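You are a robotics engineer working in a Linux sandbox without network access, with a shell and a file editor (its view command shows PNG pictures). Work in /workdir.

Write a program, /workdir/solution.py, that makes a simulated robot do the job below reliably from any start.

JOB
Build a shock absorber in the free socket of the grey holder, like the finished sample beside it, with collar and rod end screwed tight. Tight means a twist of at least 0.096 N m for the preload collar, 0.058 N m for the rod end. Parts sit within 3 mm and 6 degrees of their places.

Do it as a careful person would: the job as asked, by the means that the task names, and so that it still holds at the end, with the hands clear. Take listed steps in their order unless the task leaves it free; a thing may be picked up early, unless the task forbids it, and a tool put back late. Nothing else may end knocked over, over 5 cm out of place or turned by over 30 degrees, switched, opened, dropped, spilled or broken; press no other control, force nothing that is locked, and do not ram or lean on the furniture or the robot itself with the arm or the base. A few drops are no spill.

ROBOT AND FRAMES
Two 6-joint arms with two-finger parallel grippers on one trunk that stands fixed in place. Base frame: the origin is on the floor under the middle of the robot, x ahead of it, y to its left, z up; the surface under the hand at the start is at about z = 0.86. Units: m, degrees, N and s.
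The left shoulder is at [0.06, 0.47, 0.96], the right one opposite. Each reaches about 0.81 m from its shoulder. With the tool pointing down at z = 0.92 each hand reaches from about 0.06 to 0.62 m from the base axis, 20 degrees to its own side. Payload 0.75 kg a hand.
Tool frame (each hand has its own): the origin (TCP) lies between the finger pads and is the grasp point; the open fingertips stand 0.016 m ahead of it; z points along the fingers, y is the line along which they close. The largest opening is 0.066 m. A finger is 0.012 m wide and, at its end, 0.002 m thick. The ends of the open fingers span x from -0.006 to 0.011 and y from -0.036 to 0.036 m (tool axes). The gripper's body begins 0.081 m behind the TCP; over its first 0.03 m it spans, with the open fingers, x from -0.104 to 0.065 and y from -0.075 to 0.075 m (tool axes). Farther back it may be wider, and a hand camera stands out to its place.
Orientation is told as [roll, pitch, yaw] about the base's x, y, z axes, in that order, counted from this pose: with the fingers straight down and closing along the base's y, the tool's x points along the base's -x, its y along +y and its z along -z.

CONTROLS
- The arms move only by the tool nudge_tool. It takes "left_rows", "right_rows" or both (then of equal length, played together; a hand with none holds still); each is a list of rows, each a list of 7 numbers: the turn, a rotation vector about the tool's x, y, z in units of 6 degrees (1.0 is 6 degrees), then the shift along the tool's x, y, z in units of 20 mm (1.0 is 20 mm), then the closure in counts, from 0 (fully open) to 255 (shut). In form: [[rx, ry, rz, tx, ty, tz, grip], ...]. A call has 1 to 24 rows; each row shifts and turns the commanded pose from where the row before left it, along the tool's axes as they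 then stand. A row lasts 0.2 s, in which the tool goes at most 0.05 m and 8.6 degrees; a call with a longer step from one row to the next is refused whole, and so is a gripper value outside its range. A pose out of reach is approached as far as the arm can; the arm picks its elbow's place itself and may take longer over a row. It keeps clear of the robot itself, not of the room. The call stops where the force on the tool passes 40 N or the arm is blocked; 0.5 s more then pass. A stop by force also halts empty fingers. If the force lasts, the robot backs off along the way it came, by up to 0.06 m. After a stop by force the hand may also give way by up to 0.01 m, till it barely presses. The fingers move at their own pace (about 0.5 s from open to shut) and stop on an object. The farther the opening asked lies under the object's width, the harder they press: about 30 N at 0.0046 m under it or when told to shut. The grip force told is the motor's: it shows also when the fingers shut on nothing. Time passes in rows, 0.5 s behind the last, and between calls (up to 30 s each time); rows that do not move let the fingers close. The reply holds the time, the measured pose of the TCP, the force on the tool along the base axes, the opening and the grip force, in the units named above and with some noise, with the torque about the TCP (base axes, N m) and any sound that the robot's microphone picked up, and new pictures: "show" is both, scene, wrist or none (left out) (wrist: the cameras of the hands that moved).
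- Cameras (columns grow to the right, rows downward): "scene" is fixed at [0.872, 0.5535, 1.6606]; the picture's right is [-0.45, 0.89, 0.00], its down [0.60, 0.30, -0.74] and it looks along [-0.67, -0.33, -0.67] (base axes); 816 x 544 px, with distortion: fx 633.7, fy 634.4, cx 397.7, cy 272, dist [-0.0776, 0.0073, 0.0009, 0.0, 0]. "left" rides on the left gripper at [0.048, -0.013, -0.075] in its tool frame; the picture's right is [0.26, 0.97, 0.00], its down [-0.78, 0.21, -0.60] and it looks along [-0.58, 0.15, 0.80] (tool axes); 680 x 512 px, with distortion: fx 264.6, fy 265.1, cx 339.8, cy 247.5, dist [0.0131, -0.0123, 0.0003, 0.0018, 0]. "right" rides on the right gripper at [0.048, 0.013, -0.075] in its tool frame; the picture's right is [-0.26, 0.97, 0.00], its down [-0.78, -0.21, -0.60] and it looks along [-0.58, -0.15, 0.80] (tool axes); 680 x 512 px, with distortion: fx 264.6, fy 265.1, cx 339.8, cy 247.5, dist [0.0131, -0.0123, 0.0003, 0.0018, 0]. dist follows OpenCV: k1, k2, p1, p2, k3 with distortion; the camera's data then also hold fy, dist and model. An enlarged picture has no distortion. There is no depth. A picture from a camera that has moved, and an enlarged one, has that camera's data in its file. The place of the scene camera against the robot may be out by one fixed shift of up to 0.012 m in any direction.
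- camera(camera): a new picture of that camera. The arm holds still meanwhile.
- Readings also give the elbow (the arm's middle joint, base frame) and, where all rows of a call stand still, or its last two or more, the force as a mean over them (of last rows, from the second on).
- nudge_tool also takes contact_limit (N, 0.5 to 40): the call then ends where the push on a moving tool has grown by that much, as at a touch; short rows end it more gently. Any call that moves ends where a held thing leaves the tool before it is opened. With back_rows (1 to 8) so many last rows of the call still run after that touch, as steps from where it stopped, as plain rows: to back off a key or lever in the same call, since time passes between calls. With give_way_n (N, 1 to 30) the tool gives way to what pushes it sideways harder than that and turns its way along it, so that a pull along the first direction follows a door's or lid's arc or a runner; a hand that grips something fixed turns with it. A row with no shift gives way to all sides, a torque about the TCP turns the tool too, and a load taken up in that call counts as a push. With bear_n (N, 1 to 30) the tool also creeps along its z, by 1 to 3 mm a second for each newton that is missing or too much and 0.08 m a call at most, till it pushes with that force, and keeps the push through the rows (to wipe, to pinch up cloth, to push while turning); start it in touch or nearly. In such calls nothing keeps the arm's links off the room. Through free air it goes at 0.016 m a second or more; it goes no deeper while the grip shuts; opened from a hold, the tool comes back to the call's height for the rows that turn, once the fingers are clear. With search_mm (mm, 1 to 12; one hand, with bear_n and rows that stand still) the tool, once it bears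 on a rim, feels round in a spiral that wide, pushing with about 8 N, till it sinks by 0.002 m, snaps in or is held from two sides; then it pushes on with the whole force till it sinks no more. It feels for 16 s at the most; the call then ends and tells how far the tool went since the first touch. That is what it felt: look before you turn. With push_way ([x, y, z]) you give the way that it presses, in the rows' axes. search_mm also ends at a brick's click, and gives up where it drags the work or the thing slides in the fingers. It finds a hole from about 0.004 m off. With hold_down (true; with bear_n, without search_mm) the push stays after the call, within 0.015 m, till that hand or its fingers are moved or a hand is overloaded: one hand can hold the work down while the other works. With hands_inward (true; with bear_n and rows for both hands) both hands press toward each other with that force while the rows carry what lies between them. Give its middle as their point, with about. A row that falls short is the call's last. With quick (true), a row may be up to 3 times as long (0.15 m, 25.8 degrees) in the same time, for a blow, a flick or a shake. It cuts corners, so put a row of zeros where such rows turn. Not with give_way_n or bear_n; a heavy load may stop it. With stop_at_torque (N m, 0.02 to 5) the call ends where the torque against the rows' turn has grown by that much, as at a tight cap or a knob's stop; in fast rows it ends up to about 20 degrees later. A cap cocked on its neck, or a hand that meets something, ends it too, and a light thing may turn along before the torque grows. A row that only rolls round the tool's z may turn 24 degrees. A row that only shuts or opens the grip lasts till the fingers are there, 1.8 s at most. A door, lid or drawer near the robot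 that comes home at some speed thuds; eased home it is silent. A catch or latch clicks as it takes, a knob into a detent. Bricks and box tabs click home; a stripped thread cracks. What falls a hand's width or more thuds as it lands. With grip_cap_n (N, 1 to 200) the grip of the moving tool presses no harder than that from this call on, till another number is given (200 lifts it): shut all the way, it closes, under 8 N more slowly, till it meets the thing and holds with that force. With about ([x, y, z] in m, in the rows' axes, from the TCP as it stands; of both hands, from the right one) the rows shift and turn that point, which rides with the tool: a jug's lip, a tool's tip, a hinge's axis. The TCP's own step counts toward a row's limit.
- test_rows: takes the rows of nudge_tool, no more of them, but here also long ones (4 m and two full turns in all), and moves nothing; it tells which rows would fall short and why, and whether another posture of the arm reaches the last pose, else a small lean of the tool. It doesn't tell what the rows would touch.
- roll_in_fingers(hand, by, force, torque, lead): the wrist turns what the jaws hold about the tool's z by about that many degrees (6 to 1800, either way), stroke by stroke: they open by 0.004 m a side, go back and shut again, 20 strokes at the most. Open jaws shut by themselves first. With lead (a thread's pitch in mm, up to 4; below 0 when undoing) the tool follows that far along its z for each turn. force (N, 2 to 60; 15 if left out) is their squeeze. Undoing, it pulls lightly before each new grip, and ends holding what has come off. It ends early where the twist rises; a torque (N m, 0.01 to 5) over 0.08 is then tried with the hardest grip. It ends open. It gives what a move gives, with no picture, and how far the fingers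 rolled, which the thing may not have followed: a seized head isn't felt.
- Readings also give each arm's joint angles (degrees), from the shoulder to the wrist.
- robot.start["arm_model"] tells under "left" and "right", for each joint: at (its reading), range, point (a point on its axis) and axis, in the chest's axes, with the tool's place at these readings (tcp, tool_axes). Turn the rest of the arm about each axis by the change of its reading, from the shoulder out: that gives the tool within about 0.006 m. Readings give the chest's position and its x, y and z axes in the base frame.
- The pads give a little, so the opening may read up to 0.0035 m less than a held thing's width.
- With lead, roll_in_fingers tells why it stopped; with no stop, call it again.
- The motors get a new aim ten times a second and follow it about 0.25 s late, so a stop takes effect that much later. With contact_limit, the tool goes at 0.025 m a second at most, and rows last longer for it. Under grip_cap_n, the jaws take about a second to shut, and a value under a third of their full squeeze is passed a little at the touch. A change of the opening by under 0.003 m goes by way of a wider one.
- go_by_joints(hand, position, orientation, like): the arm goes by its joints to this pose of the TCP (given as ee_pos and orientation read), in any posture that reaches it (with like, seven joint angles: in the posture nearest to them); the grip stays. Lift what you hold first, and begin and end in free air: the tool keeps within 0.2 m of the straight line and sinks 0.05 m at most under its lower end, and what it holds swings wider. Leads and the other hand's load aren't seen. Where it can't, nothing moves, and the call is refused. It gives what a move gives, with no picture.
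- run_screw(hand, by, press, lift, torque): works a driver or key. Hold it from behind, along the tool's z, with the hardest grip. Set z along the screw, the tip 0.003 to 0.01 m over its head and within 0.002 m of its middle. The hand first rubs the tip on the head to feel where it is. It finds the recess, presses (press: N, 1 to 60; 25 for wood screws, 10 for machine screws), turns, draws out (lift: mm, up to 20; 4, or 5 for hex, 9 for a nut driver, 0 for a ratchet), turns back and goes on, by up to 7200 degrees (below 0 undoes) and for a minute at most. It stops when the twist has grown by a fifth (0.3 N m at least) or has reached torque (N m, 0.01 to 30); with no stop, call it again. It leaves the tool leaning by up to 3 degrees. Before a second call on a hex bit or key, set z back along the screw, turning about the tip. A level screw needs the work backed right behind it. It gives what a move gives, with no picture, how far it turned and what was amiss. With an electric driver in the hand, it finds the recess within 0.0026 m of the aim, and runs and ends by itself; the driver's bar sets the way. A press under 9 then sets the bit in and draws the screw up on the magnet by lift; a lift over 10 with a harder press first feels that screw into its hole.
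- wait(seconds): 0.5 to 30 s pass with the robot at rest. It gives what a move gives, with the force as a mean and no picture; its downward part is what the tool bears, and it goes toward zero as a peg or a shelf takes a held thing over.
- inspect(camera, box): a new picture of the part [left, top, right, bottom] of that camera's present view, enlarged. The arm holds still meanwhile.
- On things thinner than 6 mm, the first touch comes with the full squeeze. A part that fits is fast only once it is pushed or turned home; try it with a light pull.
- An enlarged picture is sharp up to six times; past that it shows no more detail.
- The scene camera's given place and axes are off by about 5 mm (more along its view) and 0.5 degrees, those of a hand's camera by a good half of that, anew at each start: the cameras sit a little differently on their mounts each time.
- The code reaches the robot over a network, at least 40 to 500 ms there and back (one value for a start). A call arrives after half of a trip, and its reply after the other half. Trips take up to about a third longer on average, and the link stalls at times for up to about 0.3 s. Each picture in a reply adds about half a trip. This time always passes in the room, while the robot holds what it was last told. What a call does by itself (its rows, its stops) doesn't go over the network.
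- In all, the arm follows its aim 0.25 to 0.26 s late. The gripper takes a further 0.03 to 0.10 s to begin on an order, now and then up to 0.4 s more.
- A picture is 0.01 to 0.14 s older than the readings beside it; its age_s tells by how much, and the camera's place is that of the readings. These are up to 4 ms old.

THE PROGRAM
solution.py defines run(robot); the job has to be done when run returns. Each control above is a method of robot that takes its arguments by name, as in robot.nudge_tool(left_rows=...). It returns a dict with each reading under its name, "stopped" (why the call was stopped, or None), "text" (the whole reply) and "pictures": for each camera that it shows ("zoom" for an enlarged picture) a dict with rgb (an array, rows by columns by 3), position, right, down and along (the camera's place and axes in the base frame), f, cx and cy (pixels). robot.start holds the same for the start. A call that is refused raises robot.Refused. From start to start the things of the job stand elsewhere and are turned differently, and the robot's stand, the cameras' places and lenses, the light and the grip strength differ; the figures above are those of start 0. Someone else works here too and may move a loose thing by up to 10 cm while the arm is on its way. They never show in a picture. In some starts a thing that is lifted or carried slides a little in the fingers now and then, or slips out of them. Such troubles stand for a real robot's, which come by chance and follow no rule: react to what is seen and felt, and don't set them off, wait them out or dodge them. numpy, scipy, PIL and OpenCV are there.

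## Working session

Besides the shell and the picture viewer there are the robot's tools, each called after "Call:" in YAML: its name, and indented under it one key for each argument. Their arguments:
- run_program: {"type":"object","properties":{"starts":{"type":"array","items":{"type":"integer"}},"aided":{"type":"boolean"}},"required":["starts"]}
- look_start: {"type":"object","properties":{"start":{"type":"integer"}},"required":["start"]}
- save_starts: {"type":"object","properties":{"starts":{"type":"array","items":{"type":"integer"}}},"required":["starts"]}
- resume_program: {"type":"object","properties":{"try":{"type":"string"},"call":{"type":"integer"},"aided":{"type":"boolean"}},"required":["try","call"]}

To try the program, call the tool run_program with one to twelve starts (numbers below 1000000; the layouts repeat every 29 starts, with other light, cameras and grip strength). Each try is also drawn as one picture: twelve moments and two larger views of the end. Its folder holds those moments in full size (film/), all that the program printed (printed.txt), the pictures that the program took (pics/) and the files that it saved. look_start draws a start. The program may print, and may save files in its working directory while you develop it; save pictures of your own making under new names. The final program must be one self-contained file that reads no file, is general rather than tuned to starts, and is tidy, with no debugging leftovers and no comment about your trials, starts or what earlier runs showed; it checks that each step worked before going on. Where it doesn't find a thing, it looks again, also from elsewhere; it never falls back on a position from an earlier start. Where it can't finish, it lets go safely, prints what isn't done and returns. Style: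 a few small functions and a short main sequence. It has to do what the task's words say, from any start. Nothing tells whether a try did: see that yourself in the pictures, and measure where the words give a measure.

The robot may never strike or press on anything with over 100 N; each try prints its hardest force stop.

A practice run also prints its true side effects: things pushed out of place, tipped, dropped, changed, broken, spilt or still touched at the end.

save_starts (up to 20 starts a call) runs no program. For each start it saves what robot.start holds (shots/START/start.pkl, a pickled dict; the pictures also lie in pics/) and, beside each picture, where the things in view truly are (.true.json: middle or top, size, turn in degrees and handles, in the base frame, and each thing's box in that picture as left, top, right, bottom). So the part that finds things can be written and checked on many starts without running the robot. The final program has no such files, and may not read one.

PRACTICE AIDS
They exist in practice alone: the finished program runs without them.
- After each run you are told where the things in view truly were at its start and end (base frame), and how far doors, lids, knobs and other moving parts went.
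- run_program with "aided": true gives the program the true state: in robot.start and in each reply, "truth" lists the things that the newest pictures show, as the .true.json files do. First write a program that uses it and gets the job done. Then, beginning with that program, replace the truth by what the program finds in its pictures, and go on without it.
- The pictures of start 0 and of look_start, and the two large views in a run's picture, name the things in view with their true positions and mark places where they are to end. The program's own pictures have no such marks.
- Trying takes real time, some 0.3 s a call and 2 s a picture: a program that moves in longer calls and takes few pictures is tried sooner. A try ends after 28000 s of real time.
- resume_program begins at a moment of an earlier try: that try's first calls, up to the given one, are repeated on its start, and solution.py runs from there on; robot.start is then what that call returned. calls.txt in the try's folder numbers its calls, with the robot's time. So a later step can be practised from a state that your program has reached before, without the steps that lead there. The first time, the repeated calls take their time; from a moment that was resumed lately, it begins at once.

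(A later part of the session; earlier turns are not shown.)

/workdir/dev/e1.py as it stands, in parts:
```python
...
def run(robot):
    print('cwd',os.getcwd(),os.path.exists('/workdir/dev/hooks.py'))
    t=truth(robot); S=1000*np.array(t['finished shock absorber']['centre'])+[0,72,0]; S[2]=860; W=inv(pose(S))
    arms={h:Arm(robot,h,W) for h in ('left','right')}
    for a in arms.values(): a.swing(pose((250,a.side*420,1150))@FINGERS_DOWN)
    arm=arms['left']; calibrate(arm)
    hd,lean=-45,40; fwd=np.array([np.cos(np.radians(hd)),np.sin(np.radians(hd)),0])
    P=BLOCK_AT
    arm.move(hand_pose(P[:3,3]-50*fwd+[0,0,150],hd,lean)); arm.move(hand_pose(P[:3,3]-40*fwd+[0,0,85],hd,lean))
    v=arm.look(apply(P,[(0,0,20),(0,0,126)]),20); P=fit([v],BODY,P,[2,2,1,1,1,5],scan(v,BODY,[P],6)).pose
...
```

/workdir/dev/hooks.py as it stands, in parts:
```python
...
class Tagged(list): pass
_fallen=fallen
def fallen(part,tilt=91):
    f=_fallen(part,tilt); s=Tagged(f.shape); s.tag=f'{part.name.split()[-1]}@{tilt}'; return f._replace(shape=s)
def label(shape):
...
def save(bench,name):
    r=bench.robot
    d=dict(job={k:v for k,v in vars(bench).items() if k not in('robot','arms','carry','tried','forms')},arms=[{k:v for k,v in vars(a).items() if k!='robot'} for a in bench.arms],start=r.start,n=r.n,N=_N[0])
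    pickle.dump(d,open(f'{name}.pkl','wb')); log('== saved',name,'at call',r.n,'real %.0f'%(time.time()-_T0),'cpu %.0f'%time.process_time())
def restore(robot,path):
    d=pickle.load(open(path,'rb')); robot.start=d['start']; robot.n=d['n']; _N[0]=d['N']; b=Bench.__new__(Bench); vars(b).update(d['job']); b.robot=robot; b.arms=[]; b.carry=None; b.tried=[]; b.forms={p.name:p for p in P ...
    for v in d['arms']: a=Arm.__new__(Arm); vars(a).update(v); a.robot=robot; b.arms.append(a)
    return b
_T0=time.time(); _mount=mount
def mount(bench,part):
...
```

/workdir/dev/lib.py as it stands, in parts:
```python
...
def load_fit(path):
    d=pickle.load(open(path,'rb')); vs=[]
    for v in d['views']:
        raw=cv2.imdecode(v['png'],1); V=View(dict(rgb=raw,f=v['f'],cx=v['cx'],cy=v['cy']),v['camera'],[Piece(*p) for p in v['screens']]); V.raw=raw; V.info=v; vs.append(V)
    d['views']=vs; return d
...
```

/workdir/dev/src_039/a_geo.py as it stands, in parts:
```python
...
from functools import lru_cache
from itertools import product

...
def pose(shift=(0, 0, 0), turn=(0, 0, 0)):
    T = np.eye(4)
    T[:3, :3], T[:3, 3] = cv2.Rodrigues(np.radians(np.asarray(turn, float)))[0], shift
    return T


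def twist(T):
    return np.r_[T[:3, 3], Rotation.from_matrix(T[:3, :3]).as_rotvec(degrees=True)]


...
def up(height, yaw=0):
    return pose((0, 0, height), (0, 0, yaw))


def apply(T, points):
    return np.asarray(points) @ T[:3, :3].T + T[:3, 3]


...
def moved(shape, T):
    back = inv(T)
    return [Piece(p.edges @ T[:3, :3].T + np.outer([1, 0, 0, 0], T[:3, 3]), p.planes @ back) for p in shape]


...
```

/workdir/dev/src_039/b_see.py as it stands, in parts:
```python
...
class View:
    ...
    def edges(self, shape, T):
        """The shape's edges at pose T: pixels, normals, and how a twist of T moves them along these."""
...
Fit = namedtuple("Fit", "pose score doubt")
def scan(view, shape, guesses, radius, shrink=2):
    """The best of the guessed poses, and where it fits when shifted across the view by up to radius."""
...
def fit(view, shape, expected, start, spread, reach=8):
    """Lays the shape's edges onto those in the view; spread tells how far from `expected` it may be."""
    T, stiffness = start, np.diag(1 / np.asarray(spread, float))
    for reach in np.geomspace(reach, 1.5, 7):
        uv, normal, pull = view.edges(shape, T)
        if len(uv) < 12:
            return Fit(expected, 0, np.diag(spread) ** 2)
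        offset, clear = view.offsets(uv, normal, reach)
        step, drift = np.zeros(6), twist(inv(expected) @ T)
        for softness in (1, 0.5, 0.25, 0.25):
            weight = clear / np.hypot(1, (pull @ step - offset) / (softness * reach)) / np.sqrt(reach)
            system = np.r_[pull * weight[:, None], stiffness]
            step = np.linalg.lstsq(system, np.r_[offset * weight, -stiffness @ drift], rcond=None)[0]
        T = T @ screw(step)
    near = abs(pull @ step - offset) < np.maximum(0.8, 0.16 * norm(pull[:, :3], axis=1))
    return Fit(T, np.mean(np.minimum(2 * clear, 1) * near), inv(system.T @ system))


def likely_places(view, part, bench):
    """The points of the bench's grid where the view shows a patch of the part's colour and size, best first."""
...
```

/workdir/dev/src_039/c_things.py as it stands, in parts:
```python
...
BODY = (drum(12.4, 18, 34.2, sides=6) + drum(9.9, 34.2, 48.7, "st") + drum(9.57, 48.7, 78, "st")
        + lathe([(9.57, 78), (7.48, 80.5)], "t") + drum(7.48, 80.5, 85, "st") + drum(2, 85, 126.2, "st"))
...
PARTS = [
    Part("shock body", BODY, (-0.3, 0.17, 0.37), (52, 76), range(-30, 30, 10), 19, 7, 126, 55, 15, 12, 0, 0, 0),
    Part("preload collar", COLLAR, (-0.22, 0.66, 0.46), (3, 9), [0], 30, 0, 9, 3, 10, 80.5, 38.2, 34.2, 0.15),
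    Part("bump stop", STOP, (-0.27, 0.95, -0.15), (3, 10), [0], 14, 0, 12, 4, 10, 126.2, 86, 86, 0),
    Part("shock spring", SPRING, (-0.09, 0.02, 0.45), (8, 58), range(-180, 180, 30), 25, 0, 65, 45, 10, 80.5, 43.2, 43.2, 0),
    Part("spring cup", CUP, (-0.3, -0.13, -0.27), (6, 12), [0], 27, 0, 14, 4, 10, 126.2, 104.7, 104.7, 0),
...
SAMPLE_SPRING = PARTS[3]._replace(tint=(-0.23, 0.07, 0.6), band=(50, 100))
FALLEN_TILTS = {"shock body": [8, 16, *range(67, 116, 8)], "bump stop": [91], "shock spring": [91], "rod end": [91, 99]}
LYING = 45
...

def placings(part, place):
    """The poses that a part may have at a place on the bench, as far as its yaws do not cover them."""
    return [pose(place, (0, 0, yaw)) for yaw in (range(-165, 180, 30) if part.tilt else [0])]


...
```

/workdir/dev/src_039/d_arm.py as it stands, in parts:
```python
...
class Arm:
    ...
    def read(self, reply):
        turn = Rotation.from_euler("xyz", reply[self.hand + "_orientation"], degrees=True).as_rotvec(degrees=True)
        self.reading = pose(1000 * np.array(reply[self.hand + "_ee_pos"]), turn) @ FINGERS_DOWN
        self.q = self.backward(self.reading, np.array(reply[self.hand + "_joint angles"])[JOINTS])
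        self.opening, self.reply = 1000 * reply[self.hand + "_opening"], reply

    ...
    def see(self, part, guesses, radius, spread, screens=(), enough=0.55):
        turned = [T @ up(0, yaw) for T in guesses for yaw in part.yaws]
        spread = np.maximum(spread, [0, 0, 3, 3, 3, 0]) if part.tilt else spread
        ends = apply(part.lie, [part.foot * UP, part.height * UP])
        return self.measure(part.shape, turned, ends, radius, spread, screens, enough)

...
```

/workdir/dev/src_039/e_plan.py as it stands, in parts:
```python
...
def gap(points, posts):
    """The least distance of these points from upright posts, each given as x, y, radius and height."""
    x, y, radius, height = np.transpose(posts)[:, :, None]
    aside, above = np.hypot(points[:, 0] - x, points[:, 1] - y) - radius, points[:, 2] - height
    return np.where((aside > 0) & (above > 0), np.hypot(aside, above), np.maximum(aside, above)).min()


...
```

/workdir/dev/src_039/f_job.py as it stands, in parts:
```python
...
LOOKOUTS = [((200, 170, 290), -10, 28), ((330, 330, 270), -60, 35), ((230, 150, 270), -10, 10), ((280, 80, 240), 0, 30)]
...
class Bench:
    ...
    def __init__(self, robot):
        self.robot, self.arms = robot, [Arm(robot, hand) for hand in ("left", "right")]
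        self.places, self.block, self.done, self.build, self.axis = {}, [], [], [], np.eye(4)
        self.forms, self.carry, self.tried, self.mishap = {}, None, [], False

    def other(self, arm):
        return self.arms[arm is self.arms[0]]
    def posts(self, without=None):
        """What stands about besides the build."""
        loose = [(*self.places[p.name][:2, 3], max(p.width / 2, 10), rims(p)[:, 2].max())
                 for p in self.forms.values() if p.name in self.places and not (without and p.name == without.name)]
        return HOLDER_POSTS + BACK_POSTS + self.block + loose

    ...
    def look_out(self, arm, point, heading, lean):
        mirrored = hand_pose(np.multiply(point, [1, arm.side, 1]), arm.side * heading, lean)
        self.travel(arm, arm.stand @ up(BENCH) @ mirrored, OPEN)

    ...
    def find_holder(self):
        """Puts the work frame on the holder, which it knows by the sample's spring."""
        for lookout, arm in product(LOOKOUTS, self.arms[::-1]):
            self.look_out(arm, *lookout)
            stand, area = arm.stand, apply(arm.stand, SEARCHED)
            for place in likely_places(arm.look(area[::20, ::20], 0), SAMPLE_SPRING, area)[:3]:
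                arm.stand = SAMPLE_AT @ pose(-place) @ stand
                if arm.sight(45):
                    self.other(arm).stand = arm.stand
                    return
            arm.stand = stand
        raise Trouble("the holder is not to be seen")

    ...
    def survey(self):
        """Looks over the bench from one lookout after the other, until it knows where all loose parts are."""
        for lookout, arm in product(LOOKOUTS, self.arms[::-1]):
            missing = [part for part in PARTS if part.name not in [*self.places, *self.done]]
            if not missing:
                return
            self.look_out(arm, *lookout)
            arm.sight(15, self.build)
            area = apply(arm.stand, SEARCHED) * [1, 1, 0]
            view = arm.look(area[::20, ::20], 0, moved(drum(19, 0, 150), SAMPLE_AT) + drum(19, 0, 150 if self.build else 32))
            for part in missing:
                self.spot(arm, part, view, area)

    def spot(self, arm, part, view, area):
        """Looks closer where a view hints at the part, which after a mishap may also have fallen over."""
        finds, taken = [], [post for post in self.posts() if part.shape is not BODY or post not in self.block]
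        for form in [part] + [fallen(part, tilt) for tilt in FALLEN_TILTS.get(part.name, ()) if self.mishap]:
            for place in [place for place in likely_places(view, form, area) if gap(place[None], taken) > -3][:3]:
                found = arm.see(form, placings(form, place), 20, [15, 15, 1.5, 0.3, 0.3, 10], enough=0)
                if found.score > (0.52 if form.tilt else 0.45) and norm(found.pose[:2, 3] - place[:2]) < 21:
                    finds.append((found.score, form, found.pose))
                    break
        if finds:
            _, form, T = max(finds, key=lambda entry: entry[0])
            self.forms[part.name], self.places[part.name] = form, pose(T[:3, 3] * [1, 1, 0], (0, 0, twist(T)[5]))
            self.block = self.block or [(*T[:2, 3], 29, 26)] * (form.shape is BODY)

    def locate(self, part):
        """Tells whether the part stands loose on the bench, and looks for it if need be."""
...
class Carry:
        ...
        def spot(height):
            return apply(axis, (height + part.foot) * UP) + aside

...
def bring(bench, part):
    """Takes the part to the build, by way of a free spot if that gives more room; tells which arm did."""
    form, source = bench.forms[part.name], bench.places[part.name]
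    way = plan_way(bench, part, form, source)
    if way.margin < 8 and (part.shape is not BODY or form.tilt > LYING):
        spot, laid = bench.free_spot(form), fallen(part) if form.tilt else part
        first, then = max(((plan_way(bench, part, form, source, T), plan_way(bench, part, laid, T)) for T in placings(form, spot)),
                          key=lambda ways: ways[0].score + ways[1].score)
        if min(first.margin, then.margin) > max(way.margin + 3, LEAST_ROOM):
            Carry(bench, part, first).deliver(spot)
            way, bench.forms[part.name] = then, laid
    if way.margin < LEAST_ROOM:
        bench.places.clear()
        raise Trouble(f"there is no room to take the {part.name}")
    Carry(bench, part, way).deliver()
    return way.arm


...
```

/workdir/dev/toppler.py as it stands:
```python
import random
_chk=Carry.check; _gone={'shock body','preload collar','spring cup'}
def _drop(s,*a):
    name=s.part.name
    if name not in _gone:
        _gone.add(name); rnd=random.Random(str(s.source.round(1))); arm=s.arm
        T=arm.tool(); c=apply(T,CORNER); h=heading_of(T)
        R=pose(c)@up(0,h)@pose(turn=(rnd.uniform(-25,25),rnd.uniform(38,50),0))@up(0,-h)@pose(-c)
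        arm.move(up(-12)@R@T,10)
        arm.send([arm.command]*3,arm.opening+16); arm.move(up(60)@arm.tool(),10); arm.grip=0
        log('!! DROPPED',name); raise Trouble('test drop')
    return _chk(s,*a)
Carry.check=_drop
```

```bash
cd /workdir; python3 - <<'E'
def sub(f,a,b,n=1):
    s=open(f).read(); assert s.count(a)==n,(f,a,s.count(a)); open(f,'w').write(s.replace(a,b))
sub('src/b_see.py','return Fit(T, np.mean(np.minimum(2 * clear, 1) * near), inv(system.T @ system))','return Fit(T, np.minimum(2 * clear, 1) @ near / max(len(uv), 80), inv(system.T @ system))')
s=open('src/c_things.py').read()
a=s.index('FALLEN_TILTS'); b=s.index('def placings')
s=s[:a]+'''# How a part may have fallen: tilted so far, and spun so far about its own axis.
FALLS = {"shock body": [(tilt, 30) for tilt in (8, 16, *range(67, 116, 8))], "bump stop": [(91, 0)],
         "shock spring": [(91, spin) for spin in range(0, 360, 60)], "rod end": [(91, 90), (99, 0)]}
LYING = 45


def fallen(part, tilt, spin):
    """The form of a part that has tipped with its top toward x; `lie` is the pose that the fingers take it in."""
    if tilt < LYING:  # caught by its block
        T = up(part.hold) @ pose(turn=(0, tilt, 0)) @ up(-part.hold)
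        return part._replace(shape=moved(part.shape, T), yaws=range(-12, 13, 6), tilt=tilt)
    T = pose(turn=(0, tilt, 0)) @ up(-part.hold - 5, spin)
    level = -apply(T, np.concatenate([p.edges[:, 0] for p in part.shape]))[:, 2].min()
    return part._replace(shape=moved(part.shape, up(level) @ T), band=(level - 3, level + 5), yaws=range(-12, 13, 6),
                         hold=level - 4.5, tilt=tilt, lie=up(level) @ T)


'''+s[b:]
open('src/c_things.py','w').write(s)
sub('src/f_job.py','''        finds, taken = [], [post for post in self.posts() if part.shape is not BODY or post not in self.block]
        for form in [part] + [fallen(part, tilt) for tilt in FALLEN_TILTS.get(part.name, ()) if self.mishap]:
            for place in [place for place in likely_places(view, form, area) if gap(place[None], taken) > -3][:3]:
                found = arm.see(form, placings(form, place), 20, [15, 15, 1.5, 0.3, 0.3, 10], enough=0)
                if found.score > (0.52 if form.tilt else 0.45) and norm(found.pose[:2, 3] - place[:2]) < 21:
                    finds.append((found.score, form, found.pose))
                    break
        if finds:
            _, form, T = max(finds, key=lambda entry: entry[0])
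            self.forms[part.name], self.places[part.name] = form, pose(T[:3, 3] * [1, 1, 0], (0, 0, twist(T)[5]))
            self.block = self.block or [(*T[:2, 3], 29, 26)] * (form.shape is BODY)
''','''        finds, taken = [], [post for post in self.posts() if part.shape is not BODY or post not in self.block]
        for form in [part] + [fallen(part, *fall) for fall in FALLS.get(part.name, ()) if self.mishap]:
            for hint in [hint for hint in likely_places(view, form, area) if gap(hint[None], taken) > -3][:3]:
                found = arm.see(form, placings(form, hint), 20, [15, 15, 1.5, 0.3, 0.3, 10], enough=0)
                place = found.pose[:3, 3] * [1, 1, 0]
                if found.score > (0.52 if form.tilt else 0.45) and norm(place - hint) < 24 and gap(place[None], taken) > -3:
                    finds.append((found.score, form, pose(place, (0, 0, twist(found.pose)[5]))))
                    break
        if finds:
            _, form, T = max(finds, key=lambda entry: entry[0])
            self.forms[part.name], self.places[part.name] = form, T
            self.block = self.block or [(*T[:2, 3], 29, 26)] * (form.shape is BODY)
''')
sub('src/f_job.py','fallen(part) if form.tilt else part','fallen(part, 91, 30) if part.shape is BODY else form')
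sub('dev/hooks.py','''def fallen(part,tilt=91):
    f=_fallen(part,tilt); s=Tagged(f.shape); s.tag=f'{part.name.split()[-1]}@{tilt}\'''','''def fallen(part,tilt,spin):
    f=_fallen(part,tilt,spin); s=Tagged(f.shape); s.tag=f'{part.name.split()[-1]}@{tilt}/{spin}\'''')
E
cd dev; cat > lie.py <<'E'
from lib import *
import sys
for a in sys.argv[1:]:
    r,ns=a.split(':')
    for n in ns.split(','):
        d=load_fit(f'/workdir/runs/{r}/fit{int(n):03d}.pkl'); v=d['views'][0]; part=next(p for p in PARTS if p.name.split()[-1]==d['label'].split('@')[0]); out=[]
        for fall in FALLS[part.name]:
            f=fallen(part,*fall); G=[T@up(0,y) for T in placings(f,d['expected'][:3,3]) for y in f.yaws] if d['who']=='spot' else [d['expected']@up(0,y) for y in f.yaws]
            g=fit(v,f.shape,*scan(v,f.shape,G,20 if d['who']=='spot' else 10),[15,15,3,3,3,10]); out.append(f"{fall[1]}:{g.score:.2f}{twist(g.pose)[[0,1,2,5]].round().astype(int)}")
        print(r[-3:],n,d['who'],'%.2f'%d['score'],*out)
E
python3 lie.py 040_start186:162,166,202,206 040_start187:196,217 040_start188:114,123,142,163 040_start191:133,144,181 040_start190:120,179
```

```text
186 162 spot 0.57 90:0.63[-93 -91   0  24] 0:0.38[-94 -92   3  23]
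186 166 find 0.48 90:0.87[-92 -91   1  22] 0:0.47[-91 -92   2  18]
186 202 find 0.41 90:0.66[-138  -59    1 -133] 0:0.41[-138  -58    2 -131]
186 206 spot 0.55 90:0.79[-139  -59   -1 -135] 0:0.57[-139  -59    0 -135]
187 196 spot 0.56 90:0.74[  49 -149   -1  159] 0:0.56[  48 -148    0  164]
187 217 find 0.49 90:0.74[  47 -150    1  159] 0:0.36[  48 -148    2  155]
188 114 spot 0.50 0:0.50[-102   84   -5  -50] 60:0.55[-105   79    0  -49] 120:0.47[-100   85  -10  -49] 180:0.43[-104   77    0  -50] 240:0.39[-106   83   -5  -52] 300:0.50[-106   83   -2  -50]
188 123 spot 0.48 0:0.48[-127  109   -2  130] 60:0.47[-128  111   -2  130] 120:0.50[-127  109   -2  130] 180:0.45[-127  110   -3  130] 240:0.61[-127  107   -1  130] 300:0.68[-128  107    0  130]
188 142 find 0.39 0:0.40[-142   -2   -1 -164] 60:0.54[-141   -3   -2 -165] 120:0.41[-143   -2    1 -165] 180:0.36[-142   -2   -2 -165] 240:0.33[-140   -2    1 -165] 300:0.33[-141   -3   -1 -165]
188 163 find 0.39 0:0.39[-107    8   -1   15] 60:0.42[-105    9    0   15] 120:0.42[-107    8   -1   15] 180:0.40[-108    8    0   15] 240:0.46[-109    8    0   15] 300:0.68[-108    8   -1   15]
191 133 spot 0.42 0:0.42[-115   59   -1   87] 60:0.47[-113   62   -5   88] 120:0.59[-115   62   -1   88] 180:0.41[-116   62   -1   87] 240:0.40[-115   62    0   88] 300:0.31[-115   62   -1   86]
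191 144 spot 0.50 0:0.50[-114   56   -3   88] 60:0.46[-113   53   -5   88] 120:0.66[-115   58   -1   88] 180:0.64[-116   24   -2  -92] 240:0.66[-117   24   -1  -92] 300:0.52[-117   26    0  -92]
191 181 find 0.31 0:0.32[-119   24   -1  -92] 60:0.34[-117   24    1  -92] 120:0.38[-118   24    0  -92] 180:0.53[-118   26   -1  -92] 240:0.49[-118   24    0  -92] 300:0.38[-118   23    0  -92]
190 120 spot 0.48 0:0.48[-57  49  -2  45] 60:0.35[-60  45  -6  44] 120:0.40[-57  47  -9  44] 180:0.48[-59  47  -5  44] 240:0.62[-61  47   0  45] 300:0.43[-58  47  -3  44]
190 179 find 0.42 0:0.43[-62  49   2  46] 60:0.36[-64  48   2  46] 120:0.45[-64  46   1  45] 180:0.55[-64  48   2  45] 240:0.46[-63  49   2  45] 300:0.47[-62  49   0  46]
```

```bash
cd /workdir; python3 - <<'E'
def sub(f,a,b,n=1):
    s=open(f).read(); assert s.count(a)==n,(f,a,s.count(a)); open(f,'w').write(s.replace(a,b))
sub('src/c_things.py','range(0, 360, 60)]','range(0, 360, 45)]')
sub('src/a_geo.py','from itertools import product','from itertools import cycle, islice, product')
sub('src/f_job.py','''        self.forms, self.carry, self.tried, self.mishap = {}, None, [], False
''','''        self.forms, self.carry, self.tried, self.mishap = {}, None, [], False
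        self.lookouts = cycle(product(LOOKOUTS, self.arms[::-1]))
''')
sub('src/f_job.py','''        for lookout, arm in product(LOOKOUTS, self.arms[::-1]):
            missing = [part for part in PARTS if part.name not in [*self.places, *self.done]]
            if not missing:
                return
            self.look_out(arm, *lookout)
''','''        for lookout, arm in islice(self.lookouts, 2 * len(LOOKOUTS)):
            self.look_out(arm, *lookout)
''')
sub('src/f_job.py','''            for part in missing:
                self.spot(arm, part, view, area)
''','''            for part in self.missing():
                self.spot(arm, part, view, area)
            if not self.missing():
                return

    def missing(self):
        return [part for part in PARTS if part.name not in [*self.places, *self.done]]
''')
sub('dev/hooks.py',"not in('robot','arms','carry','tried','forms')","not in('robot','arms','carry','tried','forms','lookouts')")
sub('dev/hooks.py',"b.arms.append(a)\n","b.arms.append(a)\n    b.lookouts=cycle(product(LOOKOUTS,b.arms[::-1]))\n")
E
python3 dev/mk.py dev/hooks.py && timeout 550 python3 dev/mock.py 3 | tail -3; python3 dev/mk.py dev/hooks.py dev/toppler.py
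```

```text
1348 lines
The shock absorber is built, with collar and rod end tight.
calls 456 robot time 548 cpu 26
1363 lines
```

Call:
run_program:
  starts: [186,188,190,191,192]

```text
start 186: the program ran to its end; ended at 1163 s after 813 calls; force stops 0; side effects: none; picture: runs/041_start186/film.png
truly, at the start (base frame, m): shock body middle [0.375, 0.158, 0.925], turned -90.0 degrees; bump stop middle [0.331, -0.129, 0.866], turned 18.0 degrees; shock spring middle [0.291, 0.166, 0.892], turned 146.0 degrees; spring cup middle [0.342, 0.277, 0.867], turned -74.0 degrees; preload collar middle [0.447, -0.088, 0.865], turned -52.0 degrees; rod end middle [0.312, -0.022, 0.873], turned 105.0 degrees; finished shock absorber middle [0.425, -0.002, 0.936], turned -90.0 degrees; oil bottle cap middle [0.518, -0.018, 0.954], turned -65.0 degrees; oil bottle cap middle [0.535, -0.082, 0.954], turned -112.0 degrees; shock oil bottle middle [0.518, -0.018, 0.909], turned -65.0 degrees; shock oil bottle middle [0.535, -0.082, 0.909], turned -112.0 degrees; felt dauber middle [0.502, -0.203, 0.895], turned -90.0 degrees; shock stand middle [0.53, 0.21, 0.877], turned -90.0 degrees; pinion gear middle [0.513, 0.078, 0.865], turned -90.0 degrees; shock absorber middle [0.518, 0.313, 0.867], turned 0.0 degrees; pinion gear middle [0.536, 0.028, 0.865], turned 10.0 degrees
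truly, at the end (base frame, m): shock body middle [0.425, 0.07, 0.927], turned -92.0 degrees; bump stop middle [0.425, 0.07, 0.952], turned 0.0 degrees; shock spring middle [0.425, 0.07, 0.935], turned 103.0 degrees; spring cup middle [0.425, 0.07, 0.971], turned -88.0 degrees; preload collar middle [0.425, 0.07, 0.898], turned -59.0 degrees; rod end middle [0.425, 0.07, 0.991], turned 106.0 degrees; body clip middle [0.363, 0.557, 0.958], turned -43.0 degrees; body clip middle [0.358, 0.555, 0.946], turned -43.0 degrees; body clip middle [0.308, 0.604, 0.964], turned -43.0 degrees; body clip middle [0.305, 0.6, 0.947], turned -43.0 degrees; right rear wheel middle [0.405, 0.549, 0.91], turned to -0.0 degrees (shut 0.0, open 360.0); motor spindle middle [0.42, 0.536, 0.91], turned to 0.1 degrees (shut 0.0, open 360.0); run-in motor switch middle [0.49, 0.468, 0.935], slid to 0.0 (shut 0.0, open 0.008); left rear wheel middle [0.295, 0.651, 0.91], turned to -0.0 degrees (shut 0.0, open 360.0); spur gear middle [0.411, 0.612, 0.925], turned to -0.0 degrees (shut 0.0, open 360.0); speed dial middle [0.51, 0.449, 0.938], turned to 0.0 degrees (shut 0.0, open 180.0)
truly, parts that move: right rear wheel turns from 0 (shut) to 360 (open) degrees: -0 at the start, -0 to -0 on the way, -0 at the end; motor spindle turns from 0 (shut) to 360 (open) degrees: 0.1 at the start, 0.1 to 0.1 on the way, 0.1 at the end; run-in motor switch slides from 0 (shut) to 8 (open) mm: 0 at the start, 0 to 0 on the way, 0 at the end; spur gear turns from 0 (shut) to 360 (open) degrees: -0 at the start, -0 to -0 on the way, -0 at the end; speed dial turns from 0 (shut) to 180 (open) degrees: 0 at the start, 0 to 0 on the way, 0 at the end; left rear wheel turns from 0 (shut) to 360 (open) degrees: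 -0 at the start, -0 to -0 on the way, -0 at the end
trouble: test drop
trouble: test drop
trouble: the left hand has no clear way
trouble: test drop
The shock absorber is built, with collar and rod end tight.

start 188: the program ran to its end; ended at 1122 s after 809 calls; force stops 0; side effects: none; picture: runs/041_start188/film.png
truly, at the start (base frame, m): shock body middle [0.375, 0.058, 0.925], turned -90.0 degrees; bump stop middle [0.312, -0.152, 0.866], turned 77.0 degrees; shock spring middle [0.297, 0.078, 0.892], turned -75.0 degrees; spring cup middle [0.468, 0.143, 0.867], turned -26.0 degrees; preload collar middle [0.267, -0.123, 0.865], turned 22.0 degrees; rod end middle [0.27, -0.205, 0.873], turned 18.0 degrees; finished shock absorber middle [0.425, -0.102, 0.936], turned -90.0 degrees; oil bottle cap middle [0.518, -0.118, 0.954], turned -65.0 degrees; oil bottle cap middle [0.535, -0.182, 0.954], turned -112.0 degrees; shock oil bottle middle [0.518, -0.118, 0.909], turned -65.0 degrees; shock stand middle [0.53, 0.11, 0.877], turned -90.0 degrees; pinion gear middle [0.497, -0.061, 0.865], turned -40.0 degrees; shock absorber middle [0.518, 0.213, 0.867], turned 0.0 degrees; shock oil bottle middle [0.535, -0.182, 0.909], turned -112.0 degrees; pinion gear middle [0.513, -0.022, 0.865], turned -90.0 degrees; speed dial middle [0.51, 0.349, 0.938], turned to 0.0 degrees (shut 0.0, open 180.0)
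truly, at the end (base frame, m): shock body middle [0.425, -0.03, 0.927], turned -92.0 degrees; bump stop middle [0.425, -0.03, 0.952], turned 27.0 degrees; shock spring middle [0.426, -0.03, 0.935], turned -19.0 degrees; spring cup middle [0.425, -0.03, 0.971], turned -78.0 degrees; preload collar middle [0.425, -0.03, 0.898], turned 31.0 degrees; rod end middle [0.425, -0.03, 0.991], turned -66.0 degrees; body clip middle [0.308, 0.504, 0.964], turned -43.0 degrees; body clip middle [0.305, 0.5, 0.947], turned -43.0 degrees; body clip middle [0.363, 0.457, 0.958], turned -43.0 degrees; body clip middle [0.358, 0.455, 0.946], turned -43.0 degrees; left rear wheel middle [0.295, 0.551, 0.91], turned to -0.0 degrees (shut 0.0, open 360.0); right rear wheel middle [0.405, 0.449, 0.91], turned to -0.0 degrees (shut 0.0, open 360.0); motor spindle middle [0.42, 0.436, 0.91], turned to 0.1 degrees (shut 0.0, open 360.0); run-in motor switch middle [0.49, 0.368, 0.935], slid to 0.0 (shut 0.0, open 0.008); speed dial middle [0.51, 0.349, 0.938], turned to 0.0 degrees (shut 0.0, open 180.0); run-in motor middle [0.477, 0.386, 0.897], turned -43.0 degrees
truly, parts that move: speed dial turns from 0 (shut) to 180 (open) degrees: 0 at the start, 0 to 0 on the way, 0 at the end; left rear wheel turns from 0 (shut) to 360 (open) degrees: -0 at the start, -0 to -0 on the way, -0 at the end; right rear wheel turns from 0 (shut) to 360 (open) degrees: -0 at the start, -0 to -0 on the way, -0 at the end; motor spindle turns from 0 (shut) to 360 (open) degrees: 0.1 at the start, 0.1 to 0.1 on the way, 0.1 at the end; run-in motor switch slides from 0 (shut) to 8 (open) mm: 0 at the start, 0 to 0 on the way, 0 at the end
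trouble: test drop
trouble: test drop
trouble: test drop
The shock absorber is built, with collar and rod end tight.

start 190: the program ran to its end; ended at 1835 s after 1355 calls; force stops 0; side effects: shock spring on the floor; picture: runs/041_start190/film.png
truly, at the start (base frame, m): shock body middle [0.375, -0.042, 0.925], turned -90.0 degrees; bump stop middle [0.263, -0.218, 0.866], turned -81.0 degrees; shock spring middle [0.34, -0.13, 0.892], turned -96.0 degrees; spring cup middle [0.291, -0.004, 0.867], turned -41.0 degrees; preload collar middle [0.304, -0.273, 0.865], turned 70.0 degrees; rod end middle [0.289, -0.373, 0.873], turned 145.0 degrees; oil bottle cap middle [0.535, -0.282, 0.954], turned -112.0 degrees; felt dauber middle [0.502, -0.403, 0.895], turned -90.0 degrees; finished shock absorber middle [0.425, -0.202, 0.936], turned -90.0 degrees; oil bottle cap middle [0.518, -0.218, 0.954], turned -65.0 degrees; shock oil bottle middle [0.535, -0.282, 0.909], turned -112.0 degrees; tin of tyre dressing middle [0.52, -0.45, 0.864], turned -90.0 degrees; shock oil bottle middle [0.518, -0.218, 0.909], turned -65.0 degrees; spare wheel middle [0.545, -0.515, 0.873], turned -90.0 degrees; block of solder cups middle [0.568, -0.342, 0.872], turned -76.0 degrees; shock stand middle [0.53, 0.01, 0.877], turned -90.0 degrees
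truly, at the end (base frame, m): shock body middle [0.425, -0.13, 0.927], turned 28.0 degrees; bump stop middle [0.425, -0.131, 0.952], turned -54.0 degrees; shock spring middle [0.259, -0.45, 0.013], turned 29.0 degrees; spring cup middle [0.291, -0.004, 0.867], turned -41.0 degrees; preload collar middle [0.425, -0.13, 0.899], turned 31.0 degrees; rod end middle [0.289, -0.373, 0.873], turned 145.0 degrees; body clip middle [0.305, 0.4, 0.947], turned -43.0 degrees; body clip middle [0.362, 0.357, 0.958], turned -43.0 degrees; body clip middle [0.358, 0.355, 0.946], turned -43.0 degrees; left rear wheel middle [0.295, 0.451, 0.91], turned to -0.0 degrees (shut 0.0, open 360.0); spur gear middle [0.411, 0.412, 0.925], turned to -0.0 degrees (shut 0.0, open 360.0); right rear wheel middle [0.405, 0.35, 0.91], turned to -0.0 degrees (shut 0.0, open 360.0); car battery middle [0.433, 0.472, 0.902], turned -43.0 degrees; model car middle [0.45, 0.513, 0.95], turned -43.0 degrees; finished shock absorber middle [0.425, -0.202, 0.936], turned -90.0 degrees; felt dauber middle [0.502, -0.403, 0.895], turned -90.0 degrees
truly, parts that move: left rear wheel turns from 0 (shut) to 360 (open) degrees: -0 at the start, -0 to -0 on the way, -0 at the end; spur gear turns from 0 (shut) to 360 (open) degrees: -0 at the start, -0 to -0 on the way, -0 at the end; right rear wheel turns from 0 (shut) to 360 (open) degrees: -0 at the start, -0 to -0 on the way, -0 at the end; run-in motor switch slides from 0 (shut) to 8 (open) mm: 0 at the start, 0 to 0 on the way, 0 at the end; speed dial turns from 0 (shut) to 180 (open) degrees: 0 at the start, 0 to 0 on the way, 0 at the end; motor spindle turns from 0 (shut) to 360 (open) degrees: 0.1 at the start, 0.1 to 0.1 on the way, 0.1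 at the end
trouble: the shock body is not seen in its place
trouble: the shock body is not seen in its place
trouble: the shock body is not seen in its place
trouble: the shock body is not where it was seen
trouble: test drop
trouble: the shock spring is not seen in its place
trouble: the shock spring is not seen in its place
trouble: the shock spring is not seen in its place
trouble: the shock spring is not seen in its place
trouble: the shock spring is not seen in its place
trouble: the shock spring is not seen in its place
trouble: the shock spring is not seen in its place
trouble: the shock spring is not seen in its place
trouble: the shock spring is not seen in its place
trouble: the shock spring is not seen in its place
Not done: shock spring, spring cup, rod end; the shock spring is not seen in its place.

start 191: the program ran to its end; ended at 1453 s after 1204 calls; force stops 0; side effects: none; picture: runs/041_start191/film.png
truly, at the start (base frame, m): shock body middle [0.475, 0.008, 0.925], turned -90.0 degrees; bump stop middle [0.526, -0.225, 0.866], turned 16.0 degrees; shock spring middle [0.405, -0.058, 0.892], turned 107.0 degrees; spring cup middle [0.416, -0.31, 0.867], turned -143.0 degrees; preload collar middle [0.376, -0.174, 0.865], turned 20.0 degrees; rod end middle [0.478, -0.231, 0.873], turned 7.0 degrees; finished shock absorber middle [0.525, -0.152, 0.936], turned -90.0 degrees; oil bottle cap middle [0.618, -0.168, 0.954], turned -65.0 degrees; oil bottle cap middle [0.635, -0.232, 0.954], turned -112.0 degrees; shock oil bottle middle [0.618, -0.168, 0.909], turned -65.0 degrees; pinion gear middle [0.597, -0.111, 0.865], turned -40.0 degrees; shock oil bottle middle [0.635, -0.232, 0.909], turned -112.0 degrees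; pinion gear middle [0.613, -0.072, 0.865], turned -90.0 degrees; felt dauber middle [0.602, -0.353, 0.895], turned -90.0 degrees; pinion gear middle [0.636, -0.122, 0.865], turned 10.0 degrees; shock stand middle [0.63, 0.06, 0.877], turned -90.0 degrees
truly, at the end (base frame, m): shock body middle [0.525, -0.08, 0.927], turned -90.0 degrees; bump stop middle [0.525, -0.081, 0.952], turned 132.0 degrees; shock spring middle [0.525, -0.079, 0.936], turned 6.0 degrees; spring cup middle [0.525, -0.08, 0.971], turned -143.0 degrees; preload collar middle [0.525, -0.08, 0.899], turned -61.0 degrees; rod end middle [0.512, -0.255, 0.866], turned -60.0 degrees; body clip middle [0.463, 0.407, 0.958], turned -43.0 degrees; left rear wheel middle [0.395, 0.501, 0.91], turned to -0.0 degrees (shut 0.0, open 360.0); spur gear middle [0.511, 0.462, 0.925], turned to -0.0 degrees (shut 0.0, open 360.0); right rear wheel middle [0.505, 0.399, 0.91], turned to -0.0 degrees (shut 0.0, open 360.0); motor spindle middle [0.52, 0.386, 0.91], turned to 0.1 degrees (shut 0.0, open 360.0); car battery middle [0.533, 0.522, 0.902], turned -43.0 degrees; car lead middle [0.55, 0.602, 0.937]; run-in motor switch middle [0.59, 0.318, 0.935], slid to 0.0 (shut 0.0, open 0.008); battery lead middle [0.594, 0.454, 0.918]; car lead middle [0.56, 0.603, 0.936]
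truly, parts that move: left rear wheel turns from 0 (shut) to 360 (open) degrees: -0 at the start, -0 to -0 on the way, -0 at the end; spur gear turns from 0 (shut) to 360 (open) degrees: -0 at the start, -0 to -0 on the way, -0 at the end; right rear wheel turns from 0 (shut) to 360 (open) degrees: -0 at the start, -0 to -0 on the way, -0 at the end; motor spindle turns from 0 (shut) to 360 (open) degrees: 0.1 at the start, 0.1 to 0.1 on the way, 0.1 at the end; run-in motor switch slides from 0 (shut) to 8 (open) mm: 0 at the start, 0 to 0 on the way, 0 at the end; speed dial turns from 0 (shut) to 180 (open) degrees: 0 at the start, 0 to 0 on the way, 0 at the end
trouble: test drop
trouble: test drop
trouble: the shock spring does not go on
trouble: the shock spring is not where it was seen
trouble: the shock spring is not where it was seen
trouble: the shock spring is not where it was seen
trouble: there is no room to take the shock spring
trouble: the shock spring does not go on
trouble: the shock spring is not seen in its place
trouble: test drop
trouble: there is no room to take the rod end
trouble: there is no room to take the rod end
trouble: there is no room to take the rod end
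trouble: there is no room to take the rod end
trouble: there is no room to take the rod end
trouble: there is no room to take the rod end
trouble: there is no room to take the rod end
trouble: there is no room to take the rod end
trouble: there is no room to take the rod end
Not done: rod end; there is no room to take the rod end.

start 192: the program ran to its end; ended at 1459 s after 808 calls; force stops 0; side effects: shock spring on the floor; picture: runs/041_start192/film.png
truly, at the start (base frame, m): shock body middle [0.375, 0.108, 0.925], turned -90.0 degrees; bump stop middle [0.272, 0.001, 0.866], turned 54.0 degrees; shock spring middle [0.274, -0.149, 0.892], turned 87.0 degrees; spring cup middle [0.418, 0.153, 0.867], turned 171.0 degrees; preload collar middle [0.341, -0.01, 0.865], turned -85.0 degrees; rod end middle [0.356, -0.159, 0.873], turned -62.0 degrees; finished shock absorber middle [0.425, -0.052, 0.936], turned -90.0 degrees; oil bottle cap middle [0.518, -0.068, 0.954], turned -65.0 degrees; oil bottle cap middle [0.535, -0.132, 0.954], turned -112.0 degrees; shock oil bottle middle [0.518, -0.068, 0.909], turned -65.0 degrees; pinion gear middle [0.497, -0.011, 0.865], turned -40.0 degrees; pinion gear middle [0.513, 0.028, 0.865], turned -90.0 degrees; shock oil bottle middle [0.535, -0.132, 0.909], turned -112.0 degrees; shock stand middle [0.53, 0.16, 0.877], turned -90.0 degrees; felt dauber middle [0.502, -0.253, 0.895], turned -90.0 degrees; pinion gear middle [0.536, -0.022, 0.865], turned 10.0 degrees
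truly, at the end (base frame, m): shock body middle [0.425, 0.02, 0.927], turned -91.0 degrees; bump stop middle [0.425, 0.02, 0.952], turned 142.0 degrees; shock spring middle [0.297, -0.072, 0.013], turned 81.0 degrees; spring cup middle [0.418, 0.153, 0.867], turned 171.0 degrees; preload collar middle [0.425, 0.02, 0.899], turned -98.0 degrees; rod end middle [0.356, -0.159, 0.873], turned -62.0 degrees; body clip middle [0.358, 0.505, 0.946], turned -43.0 degrees; right rear wheel middle [0.405, 0.499, 0.91], turned to -0.0 degrees (shut 0.0, open 360.0); left rear wheel middle [0.295, 0.601, 0.91], turned to -0.0 degrees (shut 0.0, open 360.0); run-in motor switch middle [0.49, 0.418, 0.935], slid to 0.0 (shut 0.0, open 0.008); run-in motor middle [0.477, 0.436, 0.897], turned -43.0 degrees; battery lead middle [0.494, 0.554, 0.918]; car battery middle [0.433, 0.622, 0.902], turned -43.0 degrees; battery lead middle [0.503, 0.565, 0.916]; battery connector middle [0.546, 0.553, 0.924], turned -74.0 degrees; felt dauber middle [0.502, -0.253, 0.895], turned -90.0 degrees
truly, parts that move: right rear wheel turns from 0 (shut) to 360 (open) degrees: -0 at the start, -0 to -0 on the way, -0 at the end; left rear wheel turns from 0 (shut) to 360 (open) degrees: -0 at the start, -0 to -0 on the way, -0 at the end; run-in motor switch slides from 0 (shut) to 8 (open) mm: 0 at the start, 0 to 0 on the way, 0 at the end; motor spindle turns from 0 (shut) to 360 (open) degrees: 0.1 at the start, 0.1 to 0.1 on the way, 0.1 at the end; speed dial turns from 0 (shut) to 180 (open) degrees: 0 at the start, 0 to 0 on the way, 0 at the end; spur gear turns from 0 (shut) to 360 (open) degrees: -0 at the start, -0 to -0 on the way, -0 at the end
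trouble: test drop
trouble: test drop
trouble: the shock spring is not seen in its place
trouble: the shock spring is not seen in its place
trouble: the shock spring is not seen in its place
trouble: the shock spring is not seen in its place
trouble: the shock spring is not seen in its place
trouble: the shock spring is not seen in its place
trouble: the shock spring is not seen in its place
trouble: the shock spring is not seen in its place
trouble: the shock spring is not seen in its place
Not done: shock spring, spring cup, rod end; the shock spring is not seen in its place.
```

```bash
cd /workdir; awk '/saved before_body/{p=1} /saved before_collar/{exit} p' runs/041_start190/log.txt | grep -v "^route\|^learn\|^likely\| sight \|^settle" | awk '!($2=="spot" && $4<0.45)' | sed 's/  */ /g' | cut -c1-170 | head -75
```

```text
== saved before_body at call 31 real 99 cpu 10
travel err [-0.5 0.4 -2.2] r n=34 t=61 corner [-220.7 -45.1 289.7] F [-1.5, -5.2, -4.4] open 65.9 q [ 80 -11 86 -29 94 63]
 fit043 spot BODY 0.75 off [ 8.6 4.7 -2.4 0.1 -0.3 -1.6] at [-49.1 88.6 -2.4]
 fit044 spot COLLAR 0.54 off [-3. 2.6 -0.9 -0. -0. 2.9] at [-120.2 -143. -0.9]
 fit045 spot STOP 0.81 off [-0.7 0.1 1. 0. -0. 0.8] at [-162.4 -87.5 1. ]
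 fit046 spot SPRING 0.53 off [ 3.3 -10. 0.8 0.1 0. 24.5] at [-85.9 0. 0.8]
 fit047 spot CUP 0.75 off [ 0.5 1.1 0.8 0.1 -0.1 -0.3] at [-134.3 125.7 0.8]
 fit048 spot ROD_END 0.79 off [-1.7 -3.7 0.7 0.1 0.2 -6.4] at [-135.7 -243.7 0.7]
plan_way --- shock body tilt 0 left lean 45 take -70 put -70 margin 18 score 29 [array([-49.1, 88.6, -1.6])]
travel err [-0.7 1. -1.2] l n=45 t=74 corner [-54.5 102.4 88.8] F [-3.2, 5.0, 0.8] open 65.9 q [ 55 22 89 24 27 -29]
 fit049 find BODY 0.53 off [ 0.2 -1.1 -1.8 0.3 -0.3 1.2] at [-48.9 87.5 -1.8]
 fit050 find BODY 0.54 off [-0.1 -0.8 -2.1 0.4 -0.3 0.7] at [-49.2 87.8 -2.1]
 fit051 find BODY 0.51 off [-0.3 0.6 0.2 0.1 -0.1 0.3] at [-49.2 88.1 -1.6]
 fit052 find BODY 0.50 off [-0.4 0.7 0.1 0.3 -0.1 -0.6] at [-49.3 88.2 -1.7]
sink True err [-0.2 0. -1.5] l n=54 t=81 corner [-48.4 84. 51.9] F [-2.0, 2.8, 1.3] open 37.0 q [ 55 28 88 28 22 -34]
 fit053 check BODY 0.35 off [ 0.5 1.2 -1.3 -0.3 -0.4 4.7] at [-47.4 87.6 36.4]
 fit054 check BODY 0.37 off [ 0.2 -0.1 -1.1 -1.3 0.8 0.3] at [-47.9 86.4 26.6]
 fit055 check BODY 0.45 off [-0.4 0.5 -3.8 2.9 3.2 2.3] at [-53.3 100.1 36.9]
check held [ 51. 0.5 49.3 -78.5 -114. 34.2] open 12.0
travel err [ 0.4 1.8 -0.2] l n=60 t=89 corner [-18.6 54. 95.9] F [-3.3, 4.1, 0.6] open 12.0 q [ 55 33 71 19 33 -23]
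 fit056 check BODY 0.36 off [-0.3 0.4 -1.1 -0.4 0.5 3.5] at [-20.2 58.9 41.6]
 fit057 check BODY 0.48 off [ 0.4 -1. -0.9 -1.7 0.2 2.9] at [-19.8 57.4 31.9]
 fit058 check BODY 0.33 off [-3.4 -0.2 2.7 -2.9 -0.2 -8. ] at [-27.8 69.4 48.3]
check held [ 51. 0.5 49.3 -78.5 -114. 34.2] open 12.0
 fit060 check BODY 0.36 off [ 1.8 2.1 -0.5 -0.3 -1. 2.8] at [ 3.1 -1.6 35. ]
 fit061 check BODY 0.38 off [ 1.5 1.4 1.4 -0.5 -0.1 12.8] at [ 2.9 -2.5 42.9]
 fit062 check BODY 0.36 off [ 4.5 1.8 0.7 -4.5 -7.6 8.8] at [ 5.7 -2.3 36.3]
check held [ 51. 0.5 49.3 -78.5 -114. 34.2] open 11.5
 fit063 find_axis HOLDER 0.61 off [-0. 0.4 0.7 0. -0.2 0.1] at [-0. 0.4 0.7]
sink False err [ 1.1 -4.5 20.3] l n=71 t=98 corner [ 1.8 -7.4 88.7] F [6.0, -6.6, 9.3] open 11.5 q [ 57 48 46 14 40 -17]
sink False err [-0. 0. 26.9] l n=75 t=102 corner [-0.1 -4.2 88.7] F [5.6, -8.7, 12.3] open 11.5 q [ 57 47 46 13 41 -17]
 fit064 check BODY 0.38 off [ 1.3 1.5 0.1 -0.8 -1.1 2.7] at [ 1.7 1.8 35.7]
 fit065 check BODY 0.38 off [ 1.2 1.7 0.9 -1. -1. 2.6] at [ 1.7 2. 30.5]
 fit066 check BODY 0.33 off [-1.5 0.2 5. -2.4 1.4 -5.1] at [-5.6 11.9 43.3]
check held [ 51. 0.5 49.3 -78.5 -114. 34.2] open 11.5
lower False
 fit067 check BODY 0.34 off [ 1.4 1. -0.2 -0.4 0. 4.1] at [ 2.9 1.3 35.2]
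 fit068 check BODY 0.30 off [ 1.5 2.5 0.9 -0.8 -1.8 4.4] at [ 3.1 2.8 24.3]
 fit069 check BODY 0.43 off [ 0.2 0.8 4.3 1.6 1.1 -3. ] at [-3. 12.9 42.5]
check held [ 51. 0.5 49.3 -78.5 -114. 34.2] open 11.5
 fit070 find_axis HOLDER 0.70 off [-0. 0. 0.3 0. 0. 0. ] at [-0. 0.5 1. ]
sink False err [ 2.3 -3.6 19.6] l n=85 t=109 corner [ 3.2 -6.3 88.3] F [6.0, -6.9, 8.2] open 11.5 q [ 56 48 46 14 40 -16]
sink False err [ 0.3 -0. 26.1] l n=89 t=113 corner [ 1.4 -3.3 88.3] F [5.6, -8.0, 12.4] open 11.3 q [ 56 47 47 14 40 -17]
 fit071 check BODY 0.32 off [ 2. 1.4 -0.1 -0.1 -0.4 3.5] at [ 2.5 1.4 34.9]
 fit072 check BODY 0.39 off [ 2.1 1.7 1. -0.6 -1.1 2.5] at [ 2.6 1.7 30.1]
 fit073 check BODY 0.32 off [ 2.8 2.8 1.4 -4.8 -6.9 1.7] at [ 5.8 -3.5 36.1]
check held [ 51. 0.5 49.3 -78.5 -114. 34.2] open 11.3
lower False
 fit074 check BODY 0.43 off [ 2. 2.1 -0.1 -0.1 -0.9 3. ] at [ 3.5 -1.1 34.4]
 fit075 check BODY 0.37 off [ 2.2 1.5 1.2 -0.1 -0.5 2.6] at [ 3.6 -1.6 33.8]
 fit076 check BODY 0.41 off [ 5.1 1.7 1.1 -4.5 -8.2 10.2] at [ 6.5 -2. 35.6]
check held [ 51.6 3.2 48.8 -71. -118.6 31.5] open 11.3
 fit077 find_axis HOLDER 0.64 off [ 0.1 -0. -0.3 -0. -0. -0. ] at [0.1 0.4 0.7]
sink False err [ 2.7 -0.4 19.3] l n=99 t=119 corner [ 1.7 -6. 87.9] F [5.6, -8.3, 9.2] open 11.3 q [ 57 47 47 14 39 -17]
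sink False err [ 0.3 -1.8 25. ] l n=109 t=130 corner [ 0.2 -7. 87.2] F [-1.2, 3.8, 7.1] open 11.3 q [ 56 48 47 15 40 -17]
 fit078 check BODY 0.35 off [ 0.8 0.7 0.8 0.4 -1.1 0.7] at [ 1.6 -1.9 34.5]
 fit079 check BODY 0.35 off [ 0.5 3.1 1.5 -1.4 -3.2 2.2] at [ 1.6 0.5 23.2]
 fit080 check BODY 0.47 off [ 3.1 0.2 -4.8 -3.4 -6.7 6.7] at [ 1.4 3.9 29.9]
check held [ 51.6 3.2 48.8 -71. -118.6 31.5] open 11.3
lower False
 fit081 check BODY 0.30 off [ 0.9 0.8 0.1 0.5 -0.9 0.2] at [ 0.7 2.1 34.2]
 fit082 check BODY 0.31 off [ 0.9 4. 1.3 -0.6 -4.3 0.5] at [ 0.7 5.2 23.4]
 fit083 check BODY 0.44 off [ 2.8 0.3 -4.6 -3.9 -6.5 4.6] at [-0.7 7.9 30.7]
check held [ 51.6 3.2 48.8 -71. -118.6 31.5] open 11.3
 fit084 find_axis HOLDER 0.64 off [-0.2 0.2 0. -0.1 0.1 -0.1] at [-0.1 0.7 0.7]
sink False err [ 3.1 -3.9 18. ] l n=119 t=136 corner [ 2.5 -7.7 86.6] F [4.5, -8.3, 7.5] open 11.3 q [58 48 46 5 39 -3]
sink True err [-0.7 1.3 -1. ] l n=131 t=148 corner [ 0.3 -3.2 60.9] F [2.3, -3.5, 2.6] open 11.3 q [58 48 49 6 37 -3]
sink True err [ 0.6 -0.9 0.4] l n=133 t=150 corner [ 1.3 -4.9 54.5] F [0.8, -0.5, 3.3] open 11.1 q [58 49 50 6 35 -4]
 fit085 check BODY 0.37 off [ 0.2 0.1 0.5 0.5 -0.4 -0.7] at [0.2 0.7 1.7]
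 fit086 check BODY 0.22 off [-0.4 -0.8 -0.5 1.1 -0.9 -1.7] at [-0.1 -0.2 -7.3]
 fit087 check BODY 0.45 off [ 0.3 0.6 -0.5 -2.5 -3.8 -0.1] at [-8.7 18.6 6.4]
check held [ 51.6 3.2 48.8 -71. -118.6 31.5] open 11.1
lower True
 fit088 seated BODY 0.27 off [ -2.1 -1.6 -1.3 -0.3 -0. -13. ] at [-2.5 -0.5 -3.6]
 fit089 seated BODY 0.33 off [ 1.7 4.7 -7. 0.5 0.2 0.9] at [ 1.6 5.4 -3.3]
```

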